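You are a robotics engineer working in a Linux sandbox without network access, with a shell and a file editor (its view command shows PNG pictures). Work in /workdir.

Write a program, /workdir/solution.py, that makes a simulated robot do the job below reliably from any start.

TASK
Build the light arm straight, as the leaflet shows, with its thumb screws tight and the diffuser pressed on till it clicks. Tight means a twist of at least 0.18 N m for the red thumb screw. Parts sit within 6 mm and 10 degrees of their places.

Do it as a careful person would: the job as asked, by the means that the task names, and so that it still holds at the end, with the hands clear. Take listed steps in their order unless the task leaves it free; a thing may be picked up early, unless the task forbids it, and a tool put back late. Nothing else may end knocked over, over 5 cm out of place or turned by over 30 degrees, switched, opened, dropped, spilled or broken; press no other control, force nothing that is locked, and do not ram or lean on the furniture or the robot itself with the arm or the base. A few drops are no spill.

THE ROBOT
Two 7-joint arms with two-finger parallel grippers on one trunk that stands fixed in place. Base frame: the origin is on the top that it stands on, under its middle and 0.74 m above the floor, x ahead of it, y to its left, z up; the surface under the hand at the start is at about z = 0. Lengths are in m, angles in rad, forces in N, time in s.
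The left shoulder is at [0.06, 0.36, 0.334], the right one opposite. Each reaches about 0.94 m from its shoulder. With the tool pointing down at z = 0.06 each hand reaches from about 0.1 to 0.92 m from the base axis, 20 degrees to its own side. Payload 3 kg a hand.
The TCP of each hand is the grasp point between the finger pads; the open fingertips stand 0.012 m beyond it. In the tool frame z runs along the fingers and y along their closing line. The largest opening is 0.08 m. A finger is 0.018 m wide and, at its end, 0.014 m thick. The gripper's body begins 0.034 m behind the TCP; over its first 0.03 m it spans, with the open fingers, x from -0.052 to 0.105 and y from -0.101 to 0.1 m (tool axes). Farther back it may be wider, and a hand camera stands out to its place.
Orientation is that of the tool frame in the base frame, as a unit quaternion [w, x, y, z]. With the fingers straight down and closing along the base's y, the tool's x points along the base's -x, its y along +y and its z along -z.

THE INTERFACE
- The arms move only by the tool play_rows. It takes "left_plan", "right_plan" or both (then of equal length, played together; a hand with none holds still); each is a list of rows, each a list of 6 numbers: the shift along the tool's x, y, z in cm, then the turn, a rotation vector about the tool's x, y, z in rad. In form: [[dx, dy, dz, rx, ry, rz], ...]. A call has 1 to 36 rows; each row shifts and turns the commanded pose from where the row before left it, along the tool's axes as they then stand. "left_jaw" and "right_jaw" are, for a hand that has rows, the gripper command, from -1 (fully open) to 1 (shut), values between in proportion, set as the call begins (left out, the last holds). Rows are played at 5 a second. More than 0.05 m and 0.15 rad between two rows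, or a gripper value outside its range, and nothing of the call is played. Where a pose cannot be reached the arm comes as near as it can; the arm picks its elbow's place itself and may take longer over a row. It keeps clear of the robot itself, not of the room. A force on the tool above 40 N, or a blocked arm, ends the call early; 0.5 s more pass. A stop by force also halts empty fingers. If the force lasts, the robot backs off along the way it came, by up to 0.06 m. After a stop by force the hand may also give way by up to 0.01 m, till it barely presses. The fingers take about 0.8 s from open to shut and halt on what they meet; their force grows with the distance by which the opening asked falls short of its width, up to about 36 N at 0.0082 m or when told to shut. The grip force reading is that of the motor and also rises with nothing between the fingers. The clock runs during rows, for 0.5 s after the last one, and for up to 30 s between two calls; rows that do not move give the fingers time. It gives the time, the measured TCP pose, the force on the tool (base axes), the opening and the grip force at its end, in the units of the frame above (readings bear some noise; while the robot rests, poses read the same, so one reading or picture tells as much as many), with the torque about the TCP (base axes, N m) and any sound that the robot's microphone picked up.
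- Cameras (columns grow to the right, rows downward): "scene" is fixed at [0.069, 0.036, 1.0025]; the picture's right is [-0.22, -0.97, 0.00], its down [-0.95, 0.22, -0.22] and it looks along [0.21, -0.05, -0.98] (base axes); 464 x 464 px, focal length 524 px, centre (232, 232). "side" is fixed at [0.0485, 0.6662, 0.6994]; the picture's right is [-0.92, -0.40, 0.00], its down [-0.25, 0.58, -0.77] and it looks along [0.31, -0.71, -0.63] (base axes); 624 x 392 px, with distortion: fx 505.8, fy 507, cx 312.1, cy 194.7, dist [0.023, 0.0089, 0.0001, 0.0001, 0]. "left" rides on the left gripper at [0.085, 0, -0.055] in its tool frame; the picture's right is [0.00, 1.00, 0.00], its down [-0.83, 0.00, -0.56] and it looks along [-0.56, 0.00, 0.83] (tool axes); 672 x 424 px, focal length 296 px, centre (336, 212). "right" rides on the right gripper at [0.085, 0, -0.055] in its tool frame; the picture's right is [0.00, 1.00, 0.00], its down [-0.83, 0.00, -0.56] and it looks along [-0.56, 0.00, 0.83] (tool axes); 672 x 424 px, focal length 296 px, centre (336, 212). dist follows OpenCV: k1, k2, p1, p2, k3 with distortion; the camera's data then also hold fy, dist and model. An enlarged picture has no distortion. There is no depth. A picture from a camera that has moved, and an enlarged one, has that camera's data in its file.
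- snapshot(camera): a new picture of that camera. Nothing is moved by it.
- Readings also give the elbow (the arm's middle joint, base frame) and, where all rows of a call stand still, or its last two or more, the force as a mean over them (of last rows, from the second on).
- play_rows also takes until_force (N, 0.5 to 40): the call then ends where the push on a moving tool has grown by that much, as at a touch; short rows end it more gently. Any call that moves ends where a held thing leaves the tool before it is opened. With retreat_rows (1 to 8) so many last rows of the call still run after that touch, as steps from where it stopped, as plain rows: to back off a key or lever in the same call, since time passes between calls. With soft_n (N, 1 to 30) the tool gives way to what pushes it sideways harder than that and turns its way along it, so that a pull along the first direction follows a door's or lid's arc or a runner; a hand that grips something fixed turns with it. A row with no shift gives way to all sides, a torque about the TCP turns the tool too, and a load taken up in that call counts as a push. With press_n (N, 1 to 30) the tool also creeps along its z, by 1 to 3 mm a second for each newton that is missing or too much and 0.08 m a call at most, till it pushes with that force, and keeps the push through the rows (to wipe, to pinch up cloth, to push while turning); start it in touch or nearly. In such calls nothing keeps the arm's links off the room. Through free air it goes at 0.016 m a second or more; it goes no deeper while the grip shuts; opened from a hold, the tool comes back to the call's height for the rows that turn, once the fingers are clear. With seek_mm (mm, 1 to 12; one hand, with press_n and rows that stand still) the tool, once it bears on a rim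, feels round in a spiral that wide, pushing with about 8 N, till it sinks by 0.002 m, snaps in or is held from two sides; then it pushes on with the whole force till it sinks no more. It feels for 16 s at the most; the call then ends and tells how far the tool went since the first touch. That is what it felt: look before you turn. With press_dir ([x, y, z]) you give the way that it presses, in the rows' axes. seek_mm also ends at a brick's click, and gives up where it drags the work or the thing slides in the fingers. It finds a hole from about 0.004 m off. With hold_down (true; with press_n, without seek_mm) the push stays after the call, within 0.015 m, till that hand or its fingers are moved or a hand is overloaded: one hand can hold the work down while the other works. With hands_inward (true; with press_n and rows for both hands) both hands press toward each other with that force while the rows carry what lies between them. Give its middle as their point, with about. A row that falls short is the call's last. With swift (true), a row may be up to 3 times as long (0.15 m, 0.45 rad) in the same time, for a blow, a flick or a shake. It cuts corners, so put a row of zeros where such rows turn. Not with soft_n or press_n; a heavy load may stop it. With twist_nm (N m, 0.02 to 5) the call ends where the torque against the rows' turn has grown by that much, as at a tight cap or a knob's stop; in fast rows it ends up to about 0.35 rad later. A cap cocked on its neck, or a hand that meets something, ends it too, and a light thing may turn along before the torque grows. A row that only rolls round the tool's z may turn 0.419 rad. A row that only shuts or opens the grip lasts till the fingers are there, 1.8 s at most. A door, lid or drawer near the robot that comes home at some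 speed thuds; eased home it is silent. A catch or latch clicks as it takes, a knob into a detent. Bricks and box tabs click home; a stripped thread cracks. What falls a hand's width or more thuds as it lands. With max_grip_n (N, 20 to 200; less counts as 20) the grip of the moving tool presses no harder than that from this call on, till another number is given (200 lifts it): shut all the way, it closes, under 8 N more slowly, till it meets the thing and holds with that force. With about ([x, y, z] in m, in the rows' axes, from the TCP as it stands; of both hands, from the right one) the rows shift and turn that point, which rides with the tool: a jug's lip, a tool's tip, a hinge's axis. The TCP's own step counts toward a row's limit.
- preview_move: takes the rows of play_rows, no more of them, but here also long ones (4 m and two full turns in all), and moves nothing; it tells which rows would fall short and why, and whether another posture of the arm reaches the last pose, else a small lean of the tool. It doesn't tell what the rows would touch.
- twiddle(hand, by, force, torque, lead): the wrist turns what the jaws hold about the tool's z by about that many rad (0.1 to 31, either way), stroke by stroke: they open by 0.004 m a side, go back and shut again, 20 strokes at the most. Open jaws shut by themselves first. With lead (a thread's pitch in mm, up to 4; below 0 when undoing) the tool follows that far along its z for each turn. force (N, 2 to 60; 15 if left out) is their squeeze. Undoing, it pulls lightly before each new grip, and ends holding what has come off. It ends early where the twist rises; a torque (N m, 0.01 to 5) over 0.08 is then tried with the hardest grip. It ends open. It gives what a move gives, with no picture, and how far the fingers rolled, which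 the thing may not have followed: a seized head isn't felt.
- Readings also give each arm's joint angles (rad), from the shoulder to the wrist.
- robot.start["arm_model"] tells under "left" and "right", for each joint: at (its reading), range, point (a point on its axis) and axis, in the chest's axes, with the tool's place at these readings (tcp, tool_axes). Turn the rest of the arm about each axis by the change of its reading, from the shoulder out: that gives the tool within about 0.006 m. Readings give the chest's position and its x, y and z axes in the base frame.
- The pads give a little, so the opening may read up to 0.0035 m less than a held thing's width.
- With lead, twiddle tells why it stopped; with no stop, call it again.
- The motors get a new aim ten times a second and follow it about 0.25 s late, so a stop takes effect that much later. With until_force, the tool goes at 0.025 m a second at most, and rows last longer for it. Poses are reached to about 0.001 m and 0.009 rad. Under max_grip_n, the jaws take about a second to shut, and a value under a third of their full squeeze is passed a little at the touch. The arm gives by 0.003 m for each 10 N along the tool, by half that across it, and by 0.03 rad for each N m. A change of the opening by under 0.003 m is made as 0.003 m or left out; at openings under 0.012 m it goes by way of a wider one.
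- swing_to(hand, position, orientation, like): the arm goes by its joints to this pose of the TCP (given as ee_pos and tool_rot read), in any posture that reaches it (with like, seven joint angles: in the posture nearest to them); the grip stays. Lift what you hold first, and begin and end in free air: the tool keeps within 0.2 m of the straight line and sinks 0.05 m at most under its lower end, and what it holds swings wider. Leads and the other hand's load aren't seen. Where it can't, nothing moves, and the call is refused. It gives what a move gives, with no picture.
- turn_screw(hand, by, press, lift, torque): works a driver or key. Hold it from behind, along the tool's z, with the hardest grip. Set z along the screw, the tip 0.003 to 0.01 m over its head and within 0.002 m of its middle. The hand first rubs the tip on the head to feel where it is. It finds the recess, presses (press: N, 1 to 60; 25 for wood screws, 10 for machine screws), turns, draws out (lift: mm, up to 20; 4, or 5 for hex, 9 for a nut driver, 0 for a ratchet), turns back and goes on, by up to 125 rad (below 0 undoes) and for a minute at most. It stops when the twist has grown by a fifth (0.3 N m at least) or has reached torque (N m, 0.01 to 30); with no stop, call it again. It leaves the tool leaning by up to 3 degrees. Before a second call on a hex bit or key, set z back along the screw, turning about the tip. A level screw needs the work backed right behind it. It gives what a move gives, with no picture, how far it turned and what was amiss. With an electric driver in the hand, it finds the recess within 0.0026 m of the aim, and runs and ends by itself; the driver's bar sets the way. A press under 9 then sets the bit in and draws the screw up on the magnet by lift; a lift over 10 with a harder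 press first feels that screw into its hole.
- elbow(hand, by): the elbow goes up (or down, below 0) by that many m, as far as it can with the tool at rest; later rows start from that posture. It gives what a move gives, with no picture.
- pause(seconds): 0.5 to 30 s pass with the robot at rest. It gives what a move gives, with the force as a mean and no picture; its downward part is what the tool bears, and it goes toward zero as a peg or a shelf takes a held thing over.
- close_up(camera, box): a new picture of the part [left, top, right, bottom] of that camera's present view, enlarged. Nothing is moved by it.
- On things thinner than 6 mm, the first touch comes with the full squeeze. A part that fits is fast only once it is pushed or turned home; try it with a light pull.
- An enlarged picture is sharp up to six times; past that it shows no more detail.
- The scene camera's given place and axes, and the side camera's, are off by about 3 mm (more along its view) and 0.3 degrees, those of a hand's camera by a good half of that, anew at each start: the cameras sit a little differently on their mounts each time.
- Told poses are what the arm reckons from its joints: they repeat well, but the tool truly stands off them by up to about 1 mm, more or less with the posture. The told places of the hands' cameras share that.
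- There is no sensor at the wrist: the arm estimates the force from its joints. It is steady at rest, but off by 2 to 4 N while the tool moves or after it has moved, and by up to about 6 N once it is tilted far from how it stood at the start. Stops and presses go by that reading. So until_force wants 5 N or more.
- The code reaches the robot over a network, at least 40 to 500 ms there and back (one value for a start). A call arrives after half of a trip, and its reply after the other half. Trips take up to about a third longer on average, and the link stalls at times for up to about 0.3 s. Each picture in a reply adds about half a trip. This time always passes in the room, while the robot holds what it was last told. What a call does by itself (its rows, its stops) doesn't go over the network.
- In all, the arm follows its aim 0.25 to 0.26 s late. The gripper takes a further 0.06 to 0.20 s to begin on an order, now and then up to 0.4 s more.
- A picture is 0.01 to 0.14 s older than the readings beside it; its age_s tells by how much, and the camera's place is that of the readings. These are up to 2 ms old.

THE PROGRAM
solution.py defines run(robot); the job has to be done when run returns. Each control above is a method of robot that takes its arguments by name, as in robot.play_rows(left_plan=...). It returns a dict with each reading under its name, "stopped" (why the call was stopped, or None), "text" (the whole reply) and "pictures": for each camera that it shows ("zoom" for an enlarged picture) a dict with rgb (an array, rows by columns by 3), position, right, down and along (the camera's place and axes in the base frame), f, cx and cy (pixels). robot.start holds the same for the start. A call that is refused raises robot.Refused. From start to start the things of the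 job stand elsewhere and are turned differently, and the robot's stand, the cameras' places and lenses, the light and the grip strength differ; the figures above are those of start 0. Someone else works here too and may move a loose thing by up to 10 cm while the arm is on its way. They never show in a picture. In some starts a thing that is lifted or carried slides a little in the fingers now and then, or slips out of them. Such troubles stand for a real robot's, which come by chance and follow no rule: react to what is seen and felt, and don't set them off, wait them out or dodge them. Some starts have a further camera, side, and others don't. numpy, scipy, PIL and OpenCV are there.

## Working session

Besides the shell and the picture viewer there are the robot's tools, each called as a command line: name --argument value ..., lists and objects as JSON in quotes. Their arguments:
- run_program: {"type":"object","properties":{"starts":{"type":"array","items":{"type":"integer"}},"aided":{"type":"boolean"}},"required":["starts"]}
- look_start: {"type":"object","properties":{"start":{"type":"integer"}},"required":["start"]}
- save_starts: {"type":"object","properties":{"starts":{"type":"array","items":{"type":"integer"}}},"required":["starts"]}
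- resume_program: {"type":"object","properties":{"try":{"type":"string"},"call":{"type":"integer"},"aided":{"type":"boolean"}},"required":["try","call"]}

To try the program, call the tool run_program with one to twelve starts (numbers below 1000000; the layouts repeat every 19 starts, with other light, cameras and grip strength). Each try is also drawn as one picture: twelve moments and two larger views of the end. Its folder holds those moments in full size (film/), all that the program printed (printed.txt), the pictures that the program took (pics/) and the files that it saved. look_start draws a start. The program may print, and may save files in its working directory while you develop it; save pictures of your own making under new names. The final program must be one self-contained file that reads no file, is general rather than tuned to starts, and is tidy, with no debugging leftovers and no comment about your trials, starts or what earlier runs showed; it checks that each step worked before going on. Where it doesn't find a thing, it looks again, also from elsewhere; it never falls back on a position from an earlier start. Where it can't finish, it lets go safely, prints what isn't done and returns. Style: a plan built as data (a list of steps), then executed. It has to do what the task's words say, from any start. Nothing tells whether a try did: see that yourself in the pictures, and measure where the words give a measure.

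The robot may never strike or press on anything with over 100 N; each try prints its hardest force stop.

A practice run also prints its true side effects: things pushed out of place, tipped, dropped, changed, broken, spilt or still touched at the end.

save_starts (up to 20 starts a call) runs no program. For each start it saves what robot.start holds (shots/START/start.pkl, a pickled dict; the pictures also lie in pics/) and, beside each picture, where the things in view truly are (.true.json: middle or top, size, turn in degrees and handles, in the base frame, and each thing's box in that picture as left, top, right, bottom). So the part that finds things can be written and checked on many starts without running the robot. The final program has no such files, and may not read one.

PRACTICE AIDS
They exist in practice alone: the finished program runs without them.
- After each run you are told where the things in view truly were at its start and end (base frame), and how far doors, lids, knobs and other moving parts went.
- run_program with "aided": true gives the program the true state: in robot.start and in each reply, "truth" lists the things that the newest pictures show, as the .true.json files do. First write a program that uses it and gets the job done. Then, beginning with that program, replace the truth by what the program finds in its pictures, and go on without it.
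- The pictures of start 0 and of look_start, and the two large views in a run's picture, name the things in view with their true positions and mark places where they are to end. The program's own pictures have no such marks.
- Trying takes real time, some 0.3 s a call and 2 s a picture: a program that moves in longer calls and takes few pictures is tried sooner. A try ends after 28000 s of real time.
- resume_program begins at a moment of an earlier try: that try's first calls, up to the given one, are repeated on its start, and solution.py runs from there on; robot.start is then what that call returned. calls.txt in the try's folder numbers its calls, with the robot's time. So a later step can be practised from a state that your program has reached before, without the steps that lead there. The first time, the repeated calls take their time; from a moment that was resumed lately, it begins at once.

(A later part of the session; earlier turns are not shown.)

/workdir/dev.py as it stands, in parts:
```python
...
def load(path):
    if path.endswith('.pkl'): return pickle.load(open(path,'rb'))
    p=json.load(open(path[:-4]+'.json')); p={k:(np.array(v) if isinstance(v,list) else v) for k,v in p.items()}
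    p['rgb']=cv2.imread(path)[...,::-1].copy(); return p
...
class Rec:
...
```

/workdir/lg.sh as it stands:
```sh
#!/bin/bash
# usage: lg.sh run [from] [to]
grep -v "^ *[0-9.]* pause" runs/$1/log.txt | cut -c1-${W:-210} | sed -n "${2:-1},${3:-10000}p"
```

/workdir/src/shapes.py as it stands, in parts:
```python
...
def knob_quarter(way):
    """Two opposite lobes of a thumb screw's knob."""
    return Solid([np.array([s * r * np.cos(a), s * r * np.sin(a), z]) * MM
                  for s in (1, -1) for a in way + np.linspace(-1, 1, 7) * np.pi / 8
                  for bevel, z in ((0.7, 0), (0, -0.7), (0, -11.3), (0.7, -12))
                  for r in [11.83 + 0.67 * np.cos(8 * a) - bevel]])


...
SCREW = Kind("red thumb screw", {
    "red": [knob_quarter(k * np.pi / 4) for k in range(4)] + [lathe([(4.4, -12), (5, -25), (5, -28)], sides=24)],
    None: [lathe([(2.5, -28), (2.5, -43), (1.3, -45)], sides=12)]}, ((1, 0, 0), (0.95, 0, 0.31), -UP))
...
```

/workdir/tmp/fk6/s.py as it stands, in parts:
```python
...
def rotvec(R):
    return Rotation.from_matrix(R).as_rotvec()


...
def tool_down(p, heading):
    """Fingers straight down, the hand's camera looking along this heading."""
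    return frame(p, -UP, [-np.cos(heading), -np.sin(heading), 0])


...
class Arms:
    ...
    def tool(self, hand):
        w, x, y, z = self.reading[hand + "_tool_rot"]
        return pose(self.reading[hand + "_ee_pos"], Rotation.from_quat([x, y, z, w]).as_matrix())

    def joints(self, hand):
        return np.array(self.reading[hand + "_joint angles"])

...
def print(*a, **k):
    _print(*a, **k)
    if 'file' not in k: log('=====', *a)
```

View /workdir/tmp/a.png

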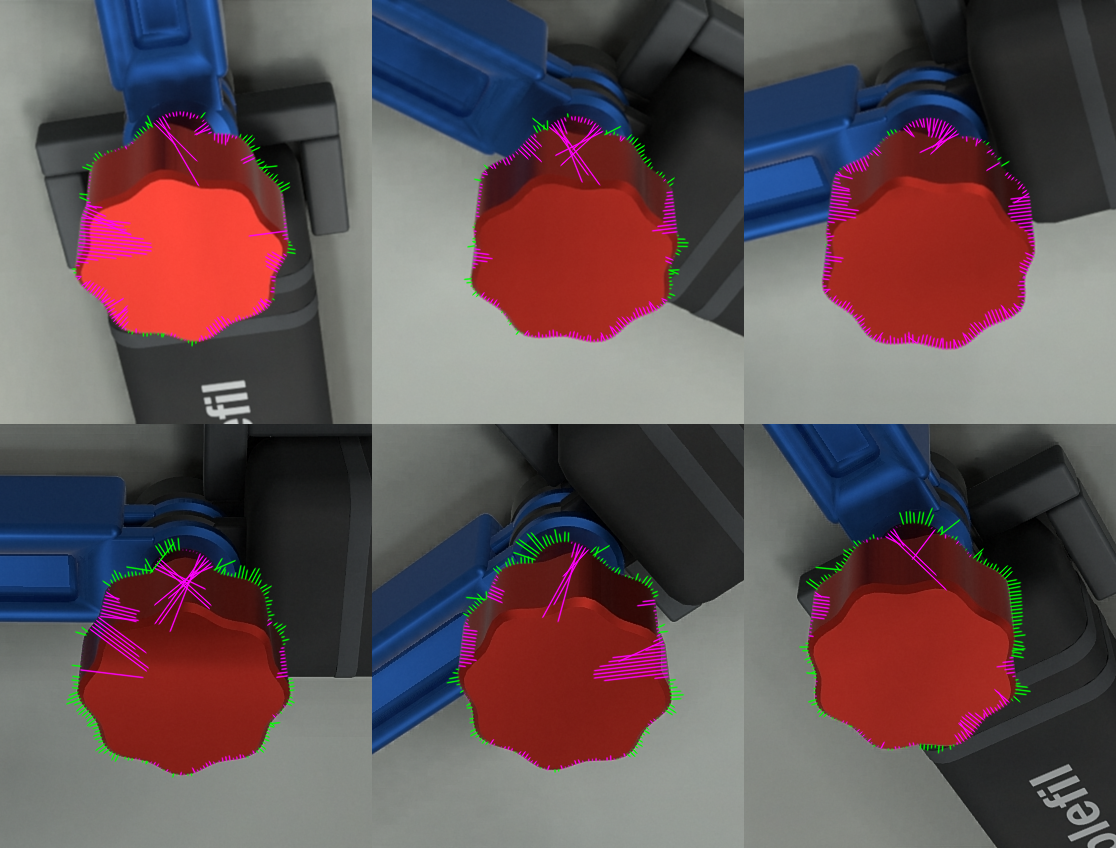

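```bash
cd /workdir && python3 - <<'E'
import pickle,numpy as np
D,m,p,nu=pickle.load(open('tmp/bundle.pkl','rb'))
print({k:round(float(v),2) for k,v in D.items()})
for k,T in p.items():
    if k[2]=='screw': print(k,np.round(T[:3,3]*1000,1),np.round(T[2,:3],3))
E
W=200 ./lg.sh 012_start1 | sed -n '/FETCHED/,/Done: slide/p' | head -130
```

```text
{'pR': 7.93, 'nE': 3.0, 'aW': 7.7, 'aH': 17.57, 'aB': 0.99, 'aE': 8.99, 'nW': 6.58, 'pl': 7.5, 'fh': 14.03, 'ch': 0.84, 'g0': -112.81, 'gW': 15.94, 'gH': 21.38, 'gR': 4.03, 'cW': 22.69, 'cH': 6.98, 'c0': -3.14, 'c1': -27.01, 'c2': -96.52, 'c3': -120.41, 'cI': 6.68, 'lR': 23.0, 'lB': 1.2, 'lH': 14.0, 'bR': 20.0, 'bH': 20.0, 'bB': 1.2, 'wR': 17.5, 'wH': 20.0, 'lN': -25.5, 'sR': 12.24, 'sL': 0.61, 'sC': -11.32, 'sB': 0.57, 'n0': 4.28, 'n1': 4.99, 'sN': -27.92, 'dH': 10.56, 'd1': 13.6, 'd2': 15.0, 'd3': 15.8, 'pT': 9.66, 'pB': -5.46, 'pO': 9.56, 'pO2': 9.45}
(0, 'left', 'screw', (0.42, 0.087, 0.021)) [436.6  71.3  22.9] [ 0.902 -0.43   0.032]
(0, 'right', 'screw', (0.263, -0.123, 0.021)) [ 270.3 -144.4   22.2] [ 0.669 -0.743  0.028]
(1, 'right', 'screw', (0.39, -0.049, 0.02)) [397.  -27.1  22.9] [ 0.992 -0.121  0.036]
(6, 'left', 'screw', (0.404, 0.11, 0.017)) [413.8  91.   25.1] [ 0.529 -0.785  0.323]
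(6, 'right', 'screw', (0.358, -0.18, 0.021)) [ 379.5 -172.7   22.2] [ 0.407 -0.913  0.028]
(11, 'left', 'screw', (0.395, 0.151, 0.017)) [399.8 130.3  24.7] [ 0.12  -0.936  0.332]
FETCHED left tool [365.   27.8  22.3] z [-0.02 -0.   -1.  ] y [ 1.    0.   -0.02] lean 1 open 30 cost 0.63 | grasp [ 0.4  0.1 14.3] z [ 0.   -0.02 -1.  ] w 16.0 [0.7s cpu]
    64.2 swing_to left {} -> [366.7  27.8 115.2] F[-0.8, 0.0, -0.4] w 0.0155 gf 30 q[ 0.69  0.15  0.13  2.56 -0.01  0.45 -0.74] (5.3s)
  view 10 left f 476
HELD True long blue arm share 0.92 (1) [366.56  28.04 100.81] yaw -90.01 up [-0.001  0.     1.   ] moved [ 0.06 -0.15 -0.12] 0.2deg hold [ 0.3   0.18 14.38] axis [-0.005 -0.016 -1.   ] [0.1s cpu]
    67.8 play_rows left {'left_plan': 1} -> [366.6  27.8 115.2] F[-0.8, 0.0, -0.4] w 0.0155 gf 30  (1.5s)
    73.8 play_rows left {'left_plan': 24, 'until_force': 8} -> [365.3  27.4  23.1] F[0.0, -1.0, 1.1] w 0.0155 gf 30  (7.8s)
         >> stopped in row 24 (left hand): the force on the tool changed by as much as was asked; the commanded pose now lies on the row's line, as far along as the tool got
         stopped: stopped in row 24 (left hand): the force on the tool changed by as much as was asked; the commanded pose now lies on the row's line, as far along as the tool got
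    75.2 play_rows left {'left_plan': 1, 'left_jaw': 0.25} -> [365.3  27.4  23. ] F[0.1, -0.8, 0.8] w 0.0306 gf 0  (1.5s)
    77.6 play_rows left {'left_plan': 8} -> [366.5  27.9 115. ] F[0.3, 0.0, 0.2] w 0.0306 gf 0  (1.7s)
    78.8 swing_to left {} -> [365.2  28.  115. ] F[-0.2, 0.2, -0.5] w 0.0306 gf 0 q[ 0.68  0.14  0.14  2.56 -0.05  0.44 -0.7 ] (0.8s)
    80.1 play_rows left {'left_plan': 1, 'left_jaw': 0.2649999999999999} -> [365.1  27.8 114.9] F[-0.2, -0.1, -0.5] w 0.0306 gf 0  (0.8s)
  view 11 left f 709
REFIT True long blue arm share 0.94 (1) [365.22  27.51   8.06] yaw -90.17 up [-0.002  0.     1.   ] moved [-0.04 -0.14 -0.66] 0.2deg [0.1s cpu]
  view 12 left f 296
REFIT True hand grip share 0.88 (1) [364.99  93.48   8.52] yaw -89.98 up [0.001 0.    1.   ] moved [0.22 0.27 0.04] 0.1deg [0.1s cpu]
    85.0 play_rows left {'left_plan': 1} -> [365.1  27.8 114.9] F[0.0, 0.0, -0.4] w 0.0306 gf 0  (0.8s)
    89.4 play_rows left {'left_plan': 4, 'until_force': 10} -> [365.7  27.9  27. ] F[0.0, -0.6, 1.3] w 0.0306 gf 0  (3.1s)
    90.5 play_rows left {'left_plan': 1} -> [364.7  26.9  27.2] F[-0.1, -1.0, 0.7] w 0.0306 gf 0  (0.8s)
    91.6 play_rows left {'left_plan': 1} -> [365.6  27.8  26.9] F[-0.1, -1.1, 0.7] w 0.0306 gf 0  (0.9s)
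    92.6 play_rows left {'left_plan': 1} -> [365.5  27.7  26.9] F[-0.1, -0.8, 1.0] w 0.0306 gf 0  (0.7s)
    94.1 play_rows left {'left_plan': 1, 'left_jaw': 1.0, 'max_grip_n': 200} -> [364.5  27.8  26.9] F[0.2, -0.3, 1.2] w 0.0154 gf 31  (1.6s)
    95.1 play_rows left {'left_plan': 1} -> [364.5  27.8  26.9] F[0.4, -0.3, 1.3] w 0.0154 gf 30  (1.4s)
  view 13 left f 559
REFIT True long blue arm share 0.89 (1) [364.54  27.71   8.4 ] yaw -90.14 up [-0.002 -0.     1.   ] moved [ 0.04 -0.13  0.5 ] 0.1deg [0.1s cpu]
  view 14 left f 296
REFIT True hand grip share 0.92 (1) [365.28  93.44   8.49] yaw -89.93 up [0.001 0.    1.   ] moved [ 0.24 -0.04 -0.04] 0.0deg [0.1s cpu]
   100.1 play_rows left {'left_plan': 1, 'until_force': 8} -> [365.4  27.8  26.9] F[-1.0, -0.8, 1.8] w 0.0154 gf 30  (2.0s)
   101.1 play_rows left {'left_plan': 1, 'until_force': 8} -> [365.4  27.8  26.9] F[-0.7, -0.9, 1.4] w 0.0154 gf 30  (1.5s)
   103.8 play_rows left {'left_plan': 9, 'until_force': 8} -> [365.5  53.7  27. ] F[0.2, -1.7, 1.3] w 0.0154 gf 30  (4.0s)
  view 15 left f 558
REFIT True long blue arm share 0.89 (1) [365.41  53.96   8.7 ] yaw -90.12 up [-0.002 -0.001  1.   ] moved [-0.02  0.44  0.2 ] 0.0deg [0.1s cpu]
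     misfit 0.53 mm 0.09 deg [0.0s cpu]
     misfit 0.53 mm 0.09 deg [0.0s cpu]
   106.8 play_rows left {'left_plan': 1, 'until_force': 8} -> [365.3  52.8  27.1] F[0.3, -1.2, 1.2] w 0.0154 gf 30  (1.8s)
  view 16 left f 556
REFIT True long blue arm share 0.87 (1) [365.3   53.22   8.85] yaw -90.13 up [-0.002 -0.002  1.   ] moved [-0.01  0.05  0.05] 0.0deg [0.1s cpu]
     misfit 0.32 mm 0.10 deg [0.0s cpu]
     misfit 0.32 mm 0.10 deg [0.0s cpu]
   109.9 play_rows left {'left_plan': 1, 'until_force': 8} -> [365.3  52.8  27.1] F[0.0, -1.1, 1.0] w 0.0154 gf 30  (1.8s)
  view 17 left f 556
REFIT True long blue arm share 0.86 (1) [365.3   53.29   8.9 ] yaw -90.14 up [-0.002 -0.002  1.   ] moved [0.   0.07 0.05] 0.0deg [0.1s cpu]
     misfit 0.26 mm 0.10 deg [0.0s cpu]
     misfit 0.26 mm 0.10 deg [0.0s cpu]
   113.0 play_rows left {'left_plan': 1, 'until_force': 8} -> [365.5  53.9  26.9] F[0.1, -1.7, 0.3] w 0.0154 gf 30  (1.8s)
  view 18 left f 555
REFIT True long blue arm share 0.87 (1) [365.59  54.52   8.78] yaw -89.46 up [-0.003 -0.003  1.   ] moved [0.01 0.13 0.08] 0.1deg [0.1s cpu]
     misfit 1.01 mm 0.57 deg [0.0s cpu]
     misfit 1.01 mm 0.57 deg [0.0s cpu]
   116.0 play_rows left {'left_plan': 1, 'until_force': 8} -> [364.4  52.8  26.8] F[-0.4, -1.8, 0.8] w 0.0154 gf 30  (1.9s)
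  view 19 left f 554
REFIT True long blue arm share 0.87 (1) [364.48  53.61   8.74] yaw -90.15 up [-0.003 -0.003  1.   ] moved [-0.02  0.09  0.06] 0.0deg [0.1s cpu]
     misfit 0.64 mm 0.11 deg [0.0s cpu]
     misfit 0.64 mm 0.11 deg [0.0s cpu]
   119.2 play_rows left {'left_plan': 1, 'left_jaw': 0.2649999999999999} -> [364.4  52.1  26.8] F[-0.1, -1.5, -0.2] w 0.0293 gf 0  (1.7s)
   121.7 play_rows left {'left_plan': 8} -> [364.3  52.4 115.1] F[1.0, -0.1, -0.9] w 0.0293 gf 0  (1.8s)
  view 20 left f 735
REFIT True long blue arm share 0.93 (1) [364.11  52.41   8.73] yaw -90.17 up [-0.004 -0.003  1.   ] moved [-0.38 -1.21 -0.01] 0.1deg [0.1s cpu]
     misfit 1.49 mm 0.13 deg [0.0s cpu]
===== Trying to slide the long blue arm into the grip: the long blue arm does not sit right in its joint
SURVEY
   125.9 swing_to left {} -> [419.6 390.5 330.5] F[-0.8, -2.1, 0.7] w 0.0293 gf 0 q[-0.06 -0.58 -0.02  2.64 -0.01  1.09 -0.08] (1.6s)
  view 21 scene f 920
     identify red thumb screw 0.86 [478.31  34.88  13.06] yaw 90.59 up [0.995 0.098 0.003]
     identify red thumb screw 0.92 [398.83 -28.41  21.05] yaw -39.85 up [ 0.967 -0.242  0.084]
     identify long blue arm 0.94 [366.3   51.76   9.89] yaw 89.87 up [ 0.03  -0.156  0.987]
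     identify short gold arm 0.85 [282.41 -74.82   7.99] yaw -20.59 up [ 0.    -0.001  1.   ]
     identify short gold arm 0.85 [282.41 -74.82   7.99] yaw -20.59 up [ 0.    -0.001  1.   ]
  view 22 scene f 905
     identify red thumb screw 0.95 [ 433.88 -286.57   16.47] yaw -6.89 up [ 0.893 -0.295  0.34 ]
     identify short gold arm 0.91 [282.61 -74.63   7.94] yaw 159.72 up [-0.  0.  1.]
     identify video lamp 0.00 None
     identify video lamp 0.93 [ 457.21 -182.25    8.32] yaw 105.49 up [-0.014 -0.011  1.   ]
     identify white diffuser 0.96 [ 345.55 -138.18    7.94] yaw -10.55 up [ 0. -0.  1.]
SURVEYED thumb [456.  35.  13.]; thumb [391. -49.  19.]; blue [365.  52.  19.]; thumb [ 447. -303.    9.]; gold [283. -75.  17.]; lamp [ 460. -194.   19.]; diffuser [ 346. -138.   16.] [3.6s cpu]
INSPECT long blue arm [366.3   51.76   9.89] yaw 89.87 up [ 0.03  -0.156  0.987]
   137.4 swing_to right {} -> [404.9  51.9 120. ] F[-1.3, -1.6, 1.9] w 0.0800 gf 0 q[ 0.65  0.32  0.21  2.27 -0.13  0.56 -2.17] (4.2s)
  view 23 right f 1030
     identify long blue arm 0.97 [364.25  51.76   7.84] yaw -90.19 up [-0.001 -0.     1.   ]
  view 24 right f 1352
     identify red thumb screw 0.86 [398.77 -26.77  21.93] yaw -26.03 up [ 0.983 -0.184  0.016]
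INSPECTED [1.9s cpu]
   146.7 swing_to right {} -> [ 419.6 -380.6  329.7] F[-0.9, -0.8, 0.6] w 0.0800 gf 0 q[-0.04 -0.59 -0.02  2.64 -0.01  1.08 -0.05] (3.3s)
   148.8 swing_to left {} -> [364.4  51.3 114.8] F[0.1, -2.1, 1.7] w 0.0293 gf 0 q[ 0.45  0.11  0.33  2.62 -0.1   0.41 -0.7 ] (1.9s)
   150.3 play_rows left {'left_plan': 1, 'left_jaw': 0.2649999999999999} -> [364.4  51.5 115. ] F[-0.1, -1.2, 1.6] w 0.0293 gf 0  (0.9s)
  view 25 left f 711
REFIT True long blue arm share 0.93 (1) [364.3   52.35   8.21] yaw -90.12 up [-0.001  0.     1.   ] moved [0.05 0.59 0.37] 0.1deg [0.1s cpu]
  view 26 left f 296
REFIT True hand grip share 0.95 (1) [365.39  93.85   8.42] yaw -90.00 up [0.001 0.    1.   ] moved [ 0.18  0.41 -0.08] 0.1deg [0.1s cpu]
   155.2 play_rows left {'left_plan': 1} -> [364.5  52.5 115. ] F[0.1, -1.1, 1.2] w 0.0293 gf 0  (1.1s)
   159.6 play_rows left {'left_plan': 4, 'until_force': 10} -> [364.5  52.4  26.8] F[-0.9, -0.1, 1.3] w 0.0293 gf 0  (3.7s)
   160.7 play_rows left {'left_plan': 1} -> [364.5  52.5  26.9] F[-0.9, -0.9, 0.3] w 0.0293 gf 0  (0.7s)
   161.7 play_rows left {'left_plan': 1} -> [363.8  52.3  27.7] F[-1.0, -1.5, 1.0] w 0.0293 gf 0  (0.7s)
   162.8 play_rows left {'left_plan': 1} -> [363.9  52.3  26.1] F[-0.3, -1.6, 0.8] w 0.0293 gf 0  (0.8s)
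   164.3 play_rows left {'left_plan': 1, 'left_jaw': 1.0, 'max_grip_n': 200} -> [364.7  51.9  26.2] F[-0.2, -1.3, 0.8] w 0.0154 gf 30  (1.6s)
   165.3 play_rows left {'left_plan': 1} -> [364.7  51.8  26.2] F[-0.2, -1.4, 0.8] w 0.0154 gf 30  (1.9s)
  view 27 left f 559
REFIT True long blue arm share 0.88 (1) [364.67  51.71   8.21] yaw -90.45 up [ 0.001 -0.003  1.   ] moved [ 0.03 -0.08  1.01] 0.1deg [0.1s cpu]
  view 28 left f 296
REFIT True hand grip share 0.95 (1) [365.06  93.39   8.41] yaw -90.08 up [ 0.001 -0.     1.   ] moved [-0.25 -0.46  0.01] 0.1deg [0.1s cpu]
   170.3 play_rows left {'left_plan': 1, 'until_force': 8} -> [364.7  51.8  26.2] F[0.3, -1.0, 0.9] w 0.0154 gf 30  (2.3s)
   171.5 play_rows left {'left_plan': 1, 'until_force': 8} -> [364.7  51.8  26.2] F[0.2, -1.3, 0.9] w 0.0154 gf 30  (1.5s)
   172.5 play_rows left {'left_plan': 1, 'until_force': 8} -> [365.9  53.9  26.2] F[-0.6, -0.9, 0.3] w 0.0154 gf 30  (1.6s)
  view 29 left f 556
REFIT True long blue arm share 0.87 (1) [365.84  54.21   8.49] yaw -89.88 up [-0.001 -0.003  1.   ] moved [-0.03  0.49  0.28] 0.1deg [0.1s cpu]
     misfit 1.09 mm 0.11 deg [0.0s cpu]
     misfit 1.09 mm 0.11 deg [0.0s cpu]
   175.5 play_rows left {'left_plan': 1, 'until_force': 8} -> [364.8  52.8  26.3] F[0.4, -0.7, 0.9] w 0.0154 gf 30  (1.9s)
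  view 30 left f 554
REFIT True long blue arm share 0.86 (1) [364.86  53.38   8.71] yaw -89.87 up [-0.002 -0.003  1.   ] moved [0.01 0.16 0.12] 0.1deg [0.1s cpu]
     misfit 0.25 mm 0.12 deg [0.0s cpu]
   178.8 play_rows left {'left_plan': 1, 'left_jaw': 0.2649999999999999} -> [364.9  52.8  26.3] F[0.3, -0.6, 0.9] w 0.0293 gf 0  (1.9s)
   181.2 play_rows left {'left_plan': 8} -> [364.5  53.7 115. ] F[-1.3, -1.4, -0.6] w 0.0293 gf 0  (1.8s)
  view 31 left f 739
REFIT True long blue arm share 0.94 (1) [364.69  53.47   8.75] yaw -89.89 up [-0.003 -0.003  1.   ] moved [-0.17  0.09  0.04] 0.1deg [0.1s cpu]
     misfit 0.39 mm 0.09 deg [0.0s cpu]
===== Done: slide the long blue arm into the grip
FETCHED left tool [364.9  94.9  61.6] z [-0.   -0.01 -1.  ] y [ 0.98 -0.18 -0.  ] lean 1 open 39 cost 0.31 | grasp [0.2 1.5 2.2] z [-0.   -0.01 -1.  ] w 24.7 [3.6s cpu]
   259.9 swing_to left {} -> [384.4  73.6 121. ] F[-0.7, -0.9, 0.2] w 0.0242 gf 29 q[ 0.45  0.13  0.2   2.53  0.49  0.64 -1.64] (3.9s)
   261.2 swing_to left {} -> [384.5  37.5 150.7] F[-0.4, -1.5, 0.4] w 0.0242 gf 30 q[ 0.5   0.07  0.24  2.53  0.46  0.57 -1.5 ] (1.6s)
   262.9 swing_to left {} -> [365.   94.3 115.6] F[-1.1, -2.1, 0.6] w 0.0242 gf 30 q[ 0.53  0.04  0.18  2.71  0.    0.39 -1.04] (2.2s)
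  view 40 left f 935
REFIT True long blue arm share 0.81 (1) [364.51  52.63   8.37] yaw -89.98 up [-0.001 -0.006  1.   ] moved [-0.16 -0.83 -0.38] 0.2deg [0.1s cpu]
  view 41 left f 374
REFIT True hand grip share 0.95 (1) [365.19  93.68   8.37] yaw -89.90 up [0.001 0.    1.   ] moved [-0.05  0.3  -0.06] 0.2deg [0.1s cpu]
     misfit 1.24 mm 0.03 deg [0.0s cpu]
  view 42 left f 739
HELD True red thumb screw share 0.85 (1) [364.75  93.33 113.05] yaw 0.32 up [-0.006  0.002  1.   ] moved [ 0.   -0.01 -0.01] 0.2deg hold [-1.46  0.13  2.26] axis [-0.007  0.001 -1.   ] [0.1s cpu]
   271.1 play_rows left {'left_plan': 2, 'until_force': 10} -> [364.8  94.6  87.5] F[-0.8, -1.4, 1.6] w 0.0242 gf 30  (2.3s)
   272.2 play_rows left {'left_plan': 1} -> [364.7  93.6  88.9] F[-0.6, -1.7, 1.4] w 0.0242 gf 31  (1.2s)
```

```bash
cd /workdir && sed -i 's/for bevel, z in ((0.7, 0), (0, -0.7), (0, -11.3), (0.7, -12))/for bevel, z in ((0.45, 0), (0, -0.45), (0, -10.9), (0.45, -11.35))/; s/\[11.83 + 0.67 \* np.cos(8 \* a) - bevel\]/[12.3 + 0.65 * np.cos(8 * a) - bevel]/; s/lathe(\[(4.4, -12), (5, -25), (5, -28)\]/lathe([(4.3, -11.3), (5, -25), (5, -28)]/' src/shapes.py; ls runs/012_start1 | grep -v pkl; sed -n 28,50p runs/012_start1/calls.txt | cut -c1-330
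```

```text
calls.txt
film
film.png
log.txt
pics
printed.txt
solution.py
28 44.2 s swing_to
29 44.6 s preview_move
30 46.2 s play_rows
31 47.6 s pause
32 48.0 s close_up
33 49.3 s play_rows
34 53.0 s play_rows
35 54.7 s play_rows
36 55.9 s play_rows
37 58.4 s play_rows
38 59.7 s pause
39 60.0 s close_up
40 64.2 s swing_to
41 64.8 s preview_move
42 66.2 s pause
43 66.5 s close_up
44 67.8 s play_rows
45 73.8 s play_rows
46 75.2 s play_rows
47 77.6 s play_rows
48 78.8 s swing_to
49 79.1 s preview_move
50 80.1 s play_rows
```

```bash
cd /workdir && W=200 ./lg.sh 012_start15 | grep -n "=====\|PICKING\|ASIDE\|FETCHED\|MEETING" | head -40;  W=200 ./lg.sh 012_start15 | sed -n '/FETCHED/,/Done: slide/p' | sed -n '1,100p' | grep -v "identify\|view"
```

```text
15:===== Done: find the board and the hand grip
42:PICKING red thumb screw aside: right tool [407.4 101.1  25.2] z [ 0. -0. -1.] y [-0.56 -0.83 -0.  ] lean 0 open 24 cost 0.30 | grasp [  4.   0. -23.] z [-1.   -0.01 -0.  ] w 10.0 [0.2s cpu]
60:ASIDE right tool [178.   29.9  15.9] z [-0.02 -0.   -1.  ] y [ 0.02 -1.   -0.  ] lean 1 open 23 cost 0.74 | grasp [  3.5  -0.4 -24.5] z [-0.99  0.14 -0.02] w 9.3 [0.1s cpu]
74:PICKING short gold arm aside: right tool [354.4  33.9  22.8] z [ 0. -0. -1.] y [-0.47 -0.89  0.  ] lean 0 open 29 cost 0.40 | grasp [ 0.   0.  14.8] z [ 0.  0. -1.] w 15.4 [0.1s cpu]
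93:ASIDE right tool [179.7 180.1  14.8] z [ 0.    0.01 -1.  ] y [-0.71 -0.71 -0.01] lean 0 open 30 cost 0.49 | grasp [ 0.3  0.1 14.8] z [ 0.   -0.01 -1.  ] w 16.0 [0.3s cpu]
103:PICKING red thumb screw aside: right tool [430.9  43.3  61.6] z [ 0.03  0.01 -1.  ] y [-0.38  0.92  0.  ] lean 2 open 38 cost 0.26 | grasp [0. 0. 1.] z [ 0.  0. -1.] w 24.4 [0.1s cpu]
119:ASIDE right tool [ 194.5 -135.2   48.5] z [-0.  0. -1.] y [-0.38  0.93  0.  ] lean 0 open 39 cost 1.60 | grasp [-0.4 -0.6  3.5] z [ 0.01  0.   -1.  ] w 24.6 [0.2s cpu]
149:PICKING long blue arm goal: left tool [245.5 -31.   22.8] z [ 0. -0. -1.] y [ 0.5  -0.87  0.01] lean 0 open 29 cost 0.48 | grasp [ 0.   0.  14.8] z [ 0.  0. -1.] w 15.4 [0.1s cpu]
164:FETCHED left tool [365.8  78.1  22.7] z [-0.  0. -1.] y [ 1.  0. -0.] lean 0 open 30 cost 0.46 | grasp [ 0.5  0.1 14.7] z [-0. -0. -1.] w 16.0 [0.4s cpu]
203:===== Trying to slide the long blue arm into the grip: the long blue arm does not slide into its joint
237:===== Trying to slide the long blue arm into the grip: the left hand did not get hold of the long blue arm
267:PICKING long blue arm goal: right tool [307.4   3.1  23. ] z [-0.  0. -1.] y [-0.98 -0.18  0.  ] lean 0 open 29 cost 0.44 | grasp [ 0.   0.  14.8] z [ 0.  0. -1.] w 15.4 [0.2s cpu]
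285:FETCHED right tool [365.6  79.5  22.9] z [-0.01 -0.03 -1.  ] y [-1.   -0.    0.01] lean 2 open 30 cost 0.75 | grasp [-1.4 -0.1 14.9] z [ 0.03 -0.01 -1.  ] w 16.0 [2.0s cpu]
344:===== Done: slide the long blue arm into the grip
363:PICKING red thumb screw goal: left tool [ 419.7 -205.8   32.1] z [ 0.   -0.03 -1.  ] y [ 0.04 -1.    0.03] lean 2 open 26 cost 0.29 | grasp [18.5  0.6 -6. ] z [-1.   -0.03  0.  ] w 12.0 [3.5s cpu]
381:ASIDE left tool [280.7 -12.3  38.8] z [ 0.01 -0.01 -1.  ] y [ 0.69 -0.73  0.01] lean 0 open 26 cost 0.32 | grasp [ 15.  -10.7  -6.2] z [-0.78  0.63  0.01] w 11.5 [0.1s cpu]
397:PICKING red thumb screw goal: left tool [268.2   1.6  25. ] z [-0.02  0.03 -1.  ] y [0.74 0.68 0.  ] lean 2 open 24 cost 0.38 | grasp [  2.7  -3.  -23. ] z [-0.67  0.74 -0.  ] w 10.0 [1.1s cpu]
413:ASIDE left tool [268.9  -1.2  23.5] z [-0.02 -0.02 -1.  ] y [ 0.72 -0.7  -0.  ] lean 2 open 24 cost 0.42 | grasp [  0.6  -3.2 -20.8] z [-0.19  0.98  0.03] w 9.5 [0.2s cpu]
426:PICKING red thumb screw goal: right tool [269.3  -1.3  24.6] z [-0.21 -0.21 -0.95] y [ 0.7  -0.72 -0.  ] lean 17 open 24 cost 0.90 | grasp [  8.   -0.2 -23. ] z [-1.    0.02 -0.  ] w 10.0 [4.2s cpu]
443:MEETING right 28 spread 91 [ 0.37  0.3  -0.88] [0.2s cpu]
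480:FETCHED left tool [365.1 146.7  60.4] z [-0.03 -0.2  -0.98] y [ 1.   -0.1  -0.01] lean 11 open 39 cost 0.53 | grasp [2.3 2.9 1.6] z [-0.12 -0.15 -0.98] w 24.6 [15.6s cpu]
511:===== Done: stand the first thumb screw in its joint
539:===== Trying to tighten the first thumb screw: the red thumb screw is not down on the joint
560:===== Trying to tighten the first thumb screw: the red thumb screw is not down on the joint
578:===== Trying to tighten the first thumb screw: the red thumb screw is not down on the joint
596:===== Trying to tighten the first thumb screw: the red thumb screw is not down on the joint
619:===== Trying to tighten the first thumb screw: the red thumb screw is not down on the joint
641:===== Trying to tighten the first thumb screw: the red thumb screw is not down on the joint
643:===== Not done: tighten the first thumb screw
644:===== Not done: slide the short gold arm into the blue one
645:===== Not done: stand the second thumb screw in its joint
646:===== Not done: tighten the second thumb screw
647:===== Not done: slide the lamp into the gold arm
648:===== Not done: stand the third thumb screw in its joint
649:===== Not done: tighten the third thumb screw
650:===== Not done: set the diffuser on the lamp
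651:===== Not done: press the diffuser on till it clicks
FETCHED left tool [365.8  78.1  22.7] z [-0.  0. -1.] y [ 1.  0. -0.] lean 0 open 30 cost 0.46 | grasp [ 0.5  0.1 14.7] z [-0. -0. -1.] w 16.0 [0.4s cpu]
   227.6 swing_to left {} -> [366.5  78.4 115.1] F[0.4, 0.3, -1.7] w 0.0155 gf 28 q[ 0.55  0.07  0.19  2.67 -0.02  0.41 -0.81] (2.9s)
HELD True long blue arm share 0.92 (1) [366.2   78.42 100.25] yaw -89.93 up [ 0.002 -0.003  1.   ] moved [ 0.04 -0.11 -0.1 ] 0.1deg hold [ 0.28  0.03 14.75] axis [ 0.005 -0.005 -1.   ] [0.1s cpu]
   230.9 play_rows left {'left_plan': 1} -> [366.3  78.1 115. ] F[0.4, 0.2, -1.7] w 0.0155 gf 27  (1.9s)
   236.9 play_rows left {'left_plan': 24, 'until_force': 8} -> [366.2  79.   22.8] F[0.3, 0.0, -0.8] w 0.0155 gf 28  (7.9s)
         >> stopped in row 24 (left hand): the force on the tool changed by as much as was asked; the commanded pose now lies on the row's line, as far along as the tool got
         stopped: stopped in row 24 (left hand): the force on the tool changed by as much as was asked; the commanded pose now lies on the row's line, as far along as the tool got
   238.2 play_rows left {'left_plan': 1, 'left_jaw': 0.25} -> [366.1  79.   22.9] F[0.1, 0.0, -0.3] w 0.0304 gf 0  (1.4s)
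   240.6 play_rows left {'left_plan': 8} -> [366.3  78.5 114.9] F[0.8, -1.3, -1.7] w 0.0304 gf 0  (1.7s)
   241.8 swing_to left {} -> [366.5  79.5 114.6] F[-0.5, -1.7, -1.5] w 0.0304 gf 0 q[ 0.52  0.07  0.21  2.68 -0.04  0.4  -0.8 ] (0.8s)
   243.2 play_rows left {'left_plan': 1, 'left_jaw': 0.2649999999999999} -> [366.5  79.5 114.6] F[-0.5, -1.7, -1.5] w 0.0304 gf 0  (0.7s)
REFIT True long blue arm share 0.94 (1) [366.16  79.16   7.56] yaw -89.96 up [ 0.002 -0.002  1.   ] moved [ 0.05 -0.17 -0.48] 0.1deg [0.1s cpu]
REFIT True hand grip share 0.87 (1) [365.34 143.04   7.98] yaw -89.83 up [0.001 0.    1.   ] moved [-0.19 -0.47 -0.34] 0.0deg [0.1s cpu]
   248.1 play_rows left {'left_plan': 1} -> [366.5  79.5 114.6] F[-0.4, -1.7, -1.6] w 0.0304 gf 0  (0.8s)
   252.5 play_rows left {'left_plan': 4, 'until_force': 10} -> [365.8  79.   26.7] F[0.5, -0.3, -1.6] w 0.0304 gf 0  (2.9s)
   253.6 play_rows left {'left_plan': 1} -> [366.9  78.9  26.8] F[0.1, -0.4, -1.8] w 0.0304 gf 0  (1.1s)
   254.6 play_rows left {'left_plan': 1} -> [365.8  79.3  28. ] F[-1.3, 0.3, -0.8] w 0.0304 gf 0  (0.8s)
   255.7 play_rows left {'left_plan': 1} -> [365.8  79.3  26.6] F[0.2, 0.8, -1.4] w 0.0304 gf 0  (0.8s)
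   256.9 play_rows left {'left_plan': 1, 'left_jaw': 1.0, 'max_grip_n': 200} -> [365.8  79.3  26.7] F[0.0, 0.7, -0.1] w 0.0153 gf 28  (1.4s)
   258.0 play_rows left {'left_plan': 1} -> [366.   79.2  26.7] F[-1.0, 1.5, 4.3] w 0.0153 gf 28  (1.6s)
REFIT True long blue arm share 0.91 (1) [366.05  79.31   7.89] yaw -89.68 up [0.001 0.003 1.   ] moved [-0.    0.12  0.29] 0.1deg [0.1s cpu]
REFIT True hand grip share 0.86 (1) [365.13 143.24   8.04] yaw -89.87 up [0.001 0.    1.   ] moved [-0.17  0.2   0.06] 0.0deg [0.1s cpu]
   262.9 play_rows left {'left_plan': 1, 'until_force': 8} -> [365.9  79.3  26.6] F[0.6, 1.2, 0.7] w 0.0153 gf 28  (2.1s)
   263.9 play_rows left {'left_plan': 1, 'until_force': 8} -> [365.3  79.4  26.5] F[0.3, 0.9, 2.5] w 0.0153 gf 28  (1.6s)
   266.2 play_rows left {'left_plan': 8, 'until_force': 8} -> [364.7  93.8  26.7] F[0.6, -1.0, 0.2] w 0.0153 gf 28  (3.5s)
         >> stopped in row 7 (left hand): the force on the tool changed by as much as was asked; the commanded pose now lies on the row's line, as far along as the tool got
         stopped: stopped in row 7 (left hand): the force on the tool changed by as much as was asked; the commanded pose now lies on the row's line, as far along as the tool got
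REFIT True long blue arm share 0.87 (1) [364.89  94.35   8.4 ] yaw -89.61 up [0.002 0.    1.   ] moved [-0.01  0.54  0.4 ] 0.1deg [0.1s cpu]
     misfit 8.88 mm 0.11 deg [0.0s cpu]
     misfit 8.88 mm 0.11 deg [0.0s cpu]
   270.2 play_rows left {'left_plan': 6, 'until_force': 8} -> [365.9  78.6  26.6] F[0.5, -0.3, -2.0] w 0.0153 gf 28  (3.1s)
   271.5 play_rows left {'left_plan': 1, 'left_jaw': 0.2649999999999999} -> [365.8  77.3  26.5] F[1.5, -0.4, 0.3] w 0.0293 gf 0  (1.2s)
   273.9 play_rows left {'left_plan': 8} -> [365.4  77.9 114.3] F[0.7, -0.1, -1.5] w 0.0293 gf 0  (1.6s)
===== Trying to slide the long blue arm into the grip: the long blue arm does not slide into its joint
SURVEY
   276.8 swing_to left {} -> [420.6 389.3 329.2] F[-0.1, -0.1, -3.4] w 0.0293 gf 0 q[-0.06 -0.58 -0.02  2.64 -0.01  1.09 -0.07] (1.8s)
SURVEYED thumb [181.  27.  10.]; blue [365.  78.  23.]; gold [181. 179.  11.]; lamp [357. -57.  18.]; diffuser [261. 101.  22.]; thumb [ 419. -188.   14.]; thumb [ 192. -128.   11.] [2.5s cpu]
INSPECT long blue arm [367.31  76.14  14.66] yaw 86.37 up [-0.15  -0.256  0.955]
   287.1 swing_to right {} -> [404.8  77.6 119.7] F[0.3, -0.8, 0.6] w 0.0382 gf 0 q[ 0.66  0.37  0.23  2.2  -0.15  0.59 -2.13] (3.2s)
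INSPECTED [1.2s cpu]
   293.8 swing_to right {} -> [ 419.9 -380.5  329.9] F[0.1, 0.0, -0.1] w 0.0382 gf 0 q[-0.04 -0.59 -0.01  2.64 -0.01  1.08 -0.05] (3.2s)
   296.7 swing_to left {} -> [364.7  78.8 114.6] F[1.2, 1.4, -1.4] w 0.0293 gf 0 q[ 0.44  0.07  0.29  2.68 -0.04  0.4  -0.8 ] (1.8s)
   298.1 play_rows left {'left_plan': 1, 'left_jaw': 0.2649999999999999} -> [364.8  78.7 114.7] F[1.2, 1.6, -1.4] w 0.0293 gf 0  (0.7s)
REFIT True long blue arm share 0.94 (1) [365.98  77.75   7.8 ] yaw -90.06 up [-0.001  0.     1.   ] moved [ 0.91 -0.47 -0.57] 0.2deg [0.1s cpu]
REFIT True hand grip share 0.76 (1) [365.44 143.11   8.08] yaw -89.88 up [0.001 0.001 1.   ] moved [ 0.31 -0.13  0.04] 0.0deg [0.1s cpu]
   303.1 play_rows left {'left_plan': 1} -> [365.8  78.6 114.7] F[-0.4, 0.2, -1.6] w 0.0293 gf 0  (0.9s)
   307.5 play_rows left {'left_plan': 4, 'until_force': 10} -> [365.9  78.4  26.8] F[0.9, 1.0, -1.4] w 0.0293 gf 0  (3.5s)
   308.6 play_rows left {'left_plan': 1} -> [365.8  77.7  28. ] F[0.6, -0.5, -0.5] w 0.0293 gf 0  (0.8s)
   309.7 play_rows left {'left_plan': 1} -> [366.5  77.6  26.1] F[0.4, -0.5, -0.9] w 0.0293 gf 0  (0.8s)
   310.8 play_rows left {'left_plan': 1} -> [366.1  77.7  27.6] F[-0.1, -0.4, -2.7] w 0.0293 gf 0  (0.8s)
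   312.2 play_rows left {'left_plan': 1, 'left_jaw': 1.0, 'max_grip_n': 200} -> [366.1  77.6  27.6] F[-0.2, -0.4, -2.7] w 0.0000 gf 20  (1.1s)
   313.7 play_rows left {'left_plan': 1, 'left_jaw': 0.26750000000000007} -> [366.1  77.6  27.6] F[-0.3, -0.4, -2.7] w 0.0290 gf 0  (0.9s)
   316.1 play_rows left {'left_plan': 8} -> [365.3  77.5 115.2] F[1.1, 0.2, -0.6] w 0.0290 gf 0  (2.0s)
===== Trying to slide the long blue arm into the grip: the left hand did not get hold of the long blue arm
SURVEY
   318.2 swing_to left {} -> [419.8 390.9 330.2] F[1.2, -0.1, -1.2] w 0.0290 gf 0 q[-0.07 -0.58 -0.01  2.64 -0.    1.09 -0.08] (1.6s)
SURVEYED thumb [181.  28.  10.]; blue [309.   3.  18.]; gold [181. 179.  11.]; lamp [357. -57.  18.]; diffuser [261. 101.  22.]; thumb [ 419. -188.   13.]; thumb [ 192. -129.   11.] [2.5s cpu]
INSPECT long blue arm [311.37   3.61   9.58] yaw -79.73 up [-0.006  0.224  0.975]
   328.6 swing_to right {} -> [349.7   3.4 119.9] F[-0.1, -1.6, 0.5] w 0.0382 gf 0 q[ 0.62  0.16  0.26  2.52 -0.1   0.47 -2.17] (3.4s)
INSPECTED [2.0s cpu]
INSPECT long blue arm [307.37   3.11   8.23] yaw -79.56 up [-0.001 -0.     1.   ]
   337.3 swing_to right {} -> [347.2   3.6 119.9] F[0.7, -0.6, 0.5] w 0.0382 gf 0 q[ 0.62  0.16  0.27  2.52 -0.1   0.47 -2.17] (1.3s)
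```

```bash
cd /workdir && python3 - <<'E'
exec(open('dev.py').read())
for run,ns in (('012_start1',range(13,20)),('012_start0',range(13,20))):
    q0=None
    for n in ns:
        r=Rec(run,n); q=r.arms.joints('left'); T=r.arms.tool('left')
        print(n,q,None if q0 is None else np.round((q-q0)*1000).astype(int),np.round(T[:3,3]*1000,1),np.round(rotvec(T[:3,:3]@tool_down([0,0,0],-np.pi/2)[:3,:3].T)*1000,1), r.d['reading']['left_contact_force']); q0=q
print(r.d['reading']['text'])
E
cat src/e6.py src/e7.py | head -80; ls runs
```

```text
13 [ 0.721  0.408  0.079  2.519 -0.155  0.22  -0.627] None [364.5  27.8  26.9] [ 2.8  0.  -2.8] [0.5, -0.4, 1.4]
14 [ 0.721  0.408  0.079  2.519 -0.155  0.22  -0.627] [0 0 0 0 0 0 0] [364.5  27.8  26.9] [ 2.8  0.  -2.8] [0.5, -0.6, 1.2]
15 [ 0.679  0.382  0.075  2.576 -0.164  0.188 -0.661] [-42 -26  -4  57  -9 -32 -34] [365.4  53.6  27. ] [ 2.8  0.  -2.8] [0.3, -1.2, 1.3]
16 [ 0.681  0.384  0.075  2.573 -0.164  0.19  -0.66 ] [ 2  2  0 -3  0  2  1] [365.3  52.8  27.1] [ 2.8  0.  -2.8] [0.1, -1.2, 1.1]
17 [ 0.681  0.384  0.075  2.573 -0.164  0.19  -0.66 ] [0 0 0 0 0 0 0] [365.3  52.8  27.1] [ 2.8  0.  -2.8] [0.0, -1.1, 1.1]
18 [ 0.681  0.382  0.073  2.576 -0.162  0.188 -0.654] [ 0 -2 -2  3  2 -2  6] [365.6  53.9  26.9] [2.8 0.  8.5] [0.4, -1.9, 0.6]
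19 [ 0.682  0.382  0.075  2.576 -0.166  0.188 -0.658] [ 1  0  2  0 -4  0 -4] [364.5  52.9  26.8] [ 2.8  0.  -2.8] [-0.3, -1.8, 0.6]
13 [ 0.607  0.414  0.161  2.52  -0.276  0.216 -0.543] None [365.1  29.2  27. ] [-8.5 -0.   1.4] [0.6, 1.6, 1.5]
14 [ 0.607  0.414  0.161  2.52  -0.276  0.216 -0.543] [0 0 0 0 0 0 0] [365.1  29.2  27. ] [-8.5 -0.   1.4] [0.7, 1.4, 1.5]
15 [ 0.572  0.387  0.152  2.576 -0.284  0.185 -0.565] [-35 -27  -9  56  -8 -31 -22] [365.1  54.1  27. ] [-7.1 -1.4 11.3] [0.0, 0.6, 0.7]
16 [ 0.571  0.387  0.154  2.576 -0.288  0.185 -0.572] [-1  0  2  0 -4  0 -7] [365.1  54.1  27. ] [-5.7 -0.   2.8] [-0.2, 0.8, 1.3]
17 [ 0.572  0.389  0.154  2.574 -0.288  0.185 -0.571] [ 1  2  0 -2  0  0  1] [364.9  53.3  27. ] [-5.7 -0.   2.8] [-0.3, 1.2, 1.6]
18 [ 0.572  0.389  0.154  2.571 -0.284  0.187 -0.565] [ 0  0  0 -3  4  2  6] [365.9  52.9  26.9] [-7.1  1.4 11.3] [0.2, 0.7, 1.1]
19 [ 0.572  0.389  0.154  2.574 -0.288  0.187 -0.571] [ 0  0  0  3 -4  0 -6] [364.8  53.2  27. ] [-7.1  1.4  1.4] [0.4, 0.5, 1.0]
time_s: 112.8
left_ee_pos: [0.3648, 0.0532, 0.027]
left_tool_rot: [0.002, 0.707, 0.708, -0.003]
left_contact_force: [0.4, 0.5, 1.0]
left_mean force: [0.21, 0.52, 1.1]
left_moment: [0.02, -0.03, 0.08]
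left_gripper_width: 0.0151
left_gripper_force: 36.8
left_joint angles: [0.572, 0.389, 0.154, 2.574, -0.288, 0.187, -0.571]
left_elbow: [0.217, 0.244, 0.5961]
right_ee_pos: [0.4203, -0.3802, 0.3298]
right_tool_rot: [0.0, 0.002, 1.0, 0.001]
right_contact_force: [-0.7, -0.7, 0.6]
right_mean force: [-0.66, -0.79, 0.54]
right_moment: [0.03, 0.06, -0.33]
right_gripper_width: 0.0304
right_gripper_force: 0.1
right_joint angles: [-0.026, -0.583, -0.028, 2.641, -0.014, 1.086, -0.04]
right_elbow: [-0.045, -0.3599, 0.643]
chest position: [0.0, 0.0, 0.3338]
chest axes: [[1.0, 0.0, 0.0], [0.0, 1.0, 0.0], [0.0, 0.0, 1.0]]
def best(h,T,near=None):
    Q=postures(h,T)
    if not len(Q): return None
    m=np.minimum(Q-JOINT_LOW,JOINT_HIGH-Q)
    c=(0.05/m).sum(1)+Q[:,2]**2+0.3*Q[:,4]**2+0.2*Q[:,0]**2
    return Q[np.argmin(c)]
def swing(b,h,T,q=None):
    q=best(h,T) if q is None else q
    t0=b.last['time_s']
    try: b.last=b.r.swing_to(hand=h,position=[float(x) for x in T[:3,3]],orientation=m2q(T[:3,:3]),like=[float(x) for x in q])
    except b.r.Refused as e: print('REFUSED',h,T[:3,3],e); return False
    b.cmd[h]=(T[:3,3].copy(),T[:3,:3].copy())
    print('swing',h,'dt %.1f'%(b.last['time_s']-t0),'q',q,'dq',np.array(b.last[h+'_joint angles'])-q,'err',(b.pose(h)[0]-T[:3,3])*1000, logR(b.pose(h)[1]@T[:3,:3].T)*1000)
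    brief(b.last,h) if b.last['stopped'] else None
    return True
def qq(b,h): return np.array(b.last[h+'_joint angles'])
def run(robot):
    b=B(robot); S=robot.start
    swing(b,'left',tool_down([0.42,0.40,0.33],0)); swing(b,'right',tool_down([0.42,-0.40,0.33],0))
    print(b.last['text'])
    h='right'
    for k,(p,hd,e) in enumerate([([0.36,-0.05,0.15],0,0),([0.36,-0.05,0.15],1.57,0.35),([0.36,0.1,0.15],-1.57,-0.35),([0.3,-0.1,0.15],2.8,0)]):
        T=tool_down(p,hd); q=best(h,T)
        if e: Q=postures(h,T); Q=Q[np.abs(Q-q).max(1)<1.2]; q=Q[np.argmin(np.abs(Q[:,2]-e))]
        swing(b,h,T,q)
        for d,st in [((0,0,0),1),((0,0,-0.06),0.02),((0,0,0),1),((0,0,-0.003),1),((0.001,0,0),1),((0.0005,0,0),1),((0,0.0005,0),1),((0,0.0005,0),1),((0,0,0.063),0.02)]:
            b.rel(h,d,step=st); print('  ',d,'err',(b.pose(h)[0]-b.cmd[h][0])*1000,logR(b.pose(h)[1]@b.cmd[h][1].T)*1000,'dq',qq(b,h)-q)
    swing(b,'right',tool_down([0.42,-0.40,0.33],0))
    # handover clearance
    M=np.array([0.35,0.0,0.17])
    a=np.radians(50); A=frame(M,[0,-np.sin(a),-np.cos(a)],[0,1,-1e-3])
    swing(b,'left',A); grip(b,'left',0.009)
    grip(b,'right',0.045)
    for ang in (120,100,90,80,72,65):
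        t=np.radians(ang)-a; z=np.array([0,np.sin(t),-np.cos(t)])
        Bp=frame(M-z*0.12,z,[0,-1,-1])
        if swing(b,'right',Bp):
            print(ang,robot.preview_move(right_plan=[[0,0,8,0,0,0]]+[[0,0,0.2,0,0,0]]*15)['text'])
    t=np.radians(100)-a; z=np.array([0,np.sin(t),-np.cos(t)])
    swing(b,'right',frame(M-z*0.12,z,[0,-1,-1])); b.rel('right',z*0.097,step=0.01); b.snap('h','scene'); b.snap('hs','side'); b.snap('hr','right'); b.snap('hl','left')
    brief(b.last,'right')
def run(robot):
    b=B(robot); S=robot.start
    swing(b,'left',tool_down([0.42,0.40,0.33],0)); swing(b,'right',tool_down([0.42,-0.38,0.33],0))
    b.snap('fing_l','left'); b.snap('fing_r','right')
    h='right'
    s=[t for t in truth(S,'screw') if t['tilt']==0 and 'thumb' in t['name']][0]; c=np.array(s['centre'])
    p,R=look_pose(c+[0,0,0.022],0,np.radians(90),0.16); swing(b,h,pose(p,R)); zoom_at(b,h,c+[0,0,0.022],0.056,'knob_top')
    swing(b,h,tool_down([0.36,-0.15,0.2],0))
    p,R=look_pose([0.36,-0.05,0.27],-np.pi/2,0,0.25); swing(b,'left',pose(p,R))
    for name,t,z,off,size in [('screw',s,0.0575,0.02,0.085),('blue',truth(S,'blue')[0],0.033,0.017,0.11),('lamp',truth(S,'lamp')[0],0.03,0.012,0.09),('diff',truth(S,'diffuser')[0],0.028,0.012,0.085)]:
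        c=np.array(t['centre']); y=np.radians(t['yaw']) if name in('blue','lamp') else 0
        if name=='blue': y+=np.pi
        if name=='lamp': c=c+0.0125*np.array([np.cos(y),np.sin(y),0]); z=0.024; off=0.006
        if name in('diff','screw'): swing(b,'left',tool_down([0.42,0.40,0.33],0))
        swing(b,h,tool_down([c[0],c[1],0.13],y)); grip(b,h,0.065 if name in('lamp','diff') else 0.04)
        b.rel(h,[0,0,z-0.13],step=0.02); brief(grip(b,h,0,max_grip_n=20),h,name); b.rel(h,[0,0,0.13-z],step=0.02)
        b.snap(name+'_inhand',h)
        hd=np.pi/2 if name in('diff','screw') else 0
        swing(b,h,tool_down([0.36,-0.05,0.27+off],hd))
        swing(b,'left',pose(p,R))
        zoom_at(b,'left',[0.36+(-0.0125 if name=='lamp' else 0),-0.05,0.27],size,name+'_prof')
        if name=='diff':
            swing(b,h,frame([0.36,-0.05,0.27],[0,0.77,-0.64],[0,-1,-1])); zoom_at(b,'left',[0.36,-0.04,0.26],size,name+'_under')
        if name in('diff','screw'): swing(b,'left',tool_down([0.42,0.40,0.33],0))
        swing(b,h,tool_down([c[0],c[1],0.13],y)); b.rel(h,[0,0,z-0.13+0.02],step=0.02); b.rel(h,[0,0,-0.022],step=0.003,until_force=6); grip(b,h,0.065 if name in('lamp','diff') else 0.04); b.rel(h,[0,0,0.11],step=0.02)
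        if name=='screw':
            swing(b,h,tool_down([0.36,-0.15,0.2],0)); swing(b,'left',pose(p,R))
002_start1
003_start0
004_start0
005_start0
006_start8
007_start15
008_start12
008_start15
009_start0
010_start15
011_start0
011_start1
011_start11
011_start6
012_start0
012_start1
012_start15
```

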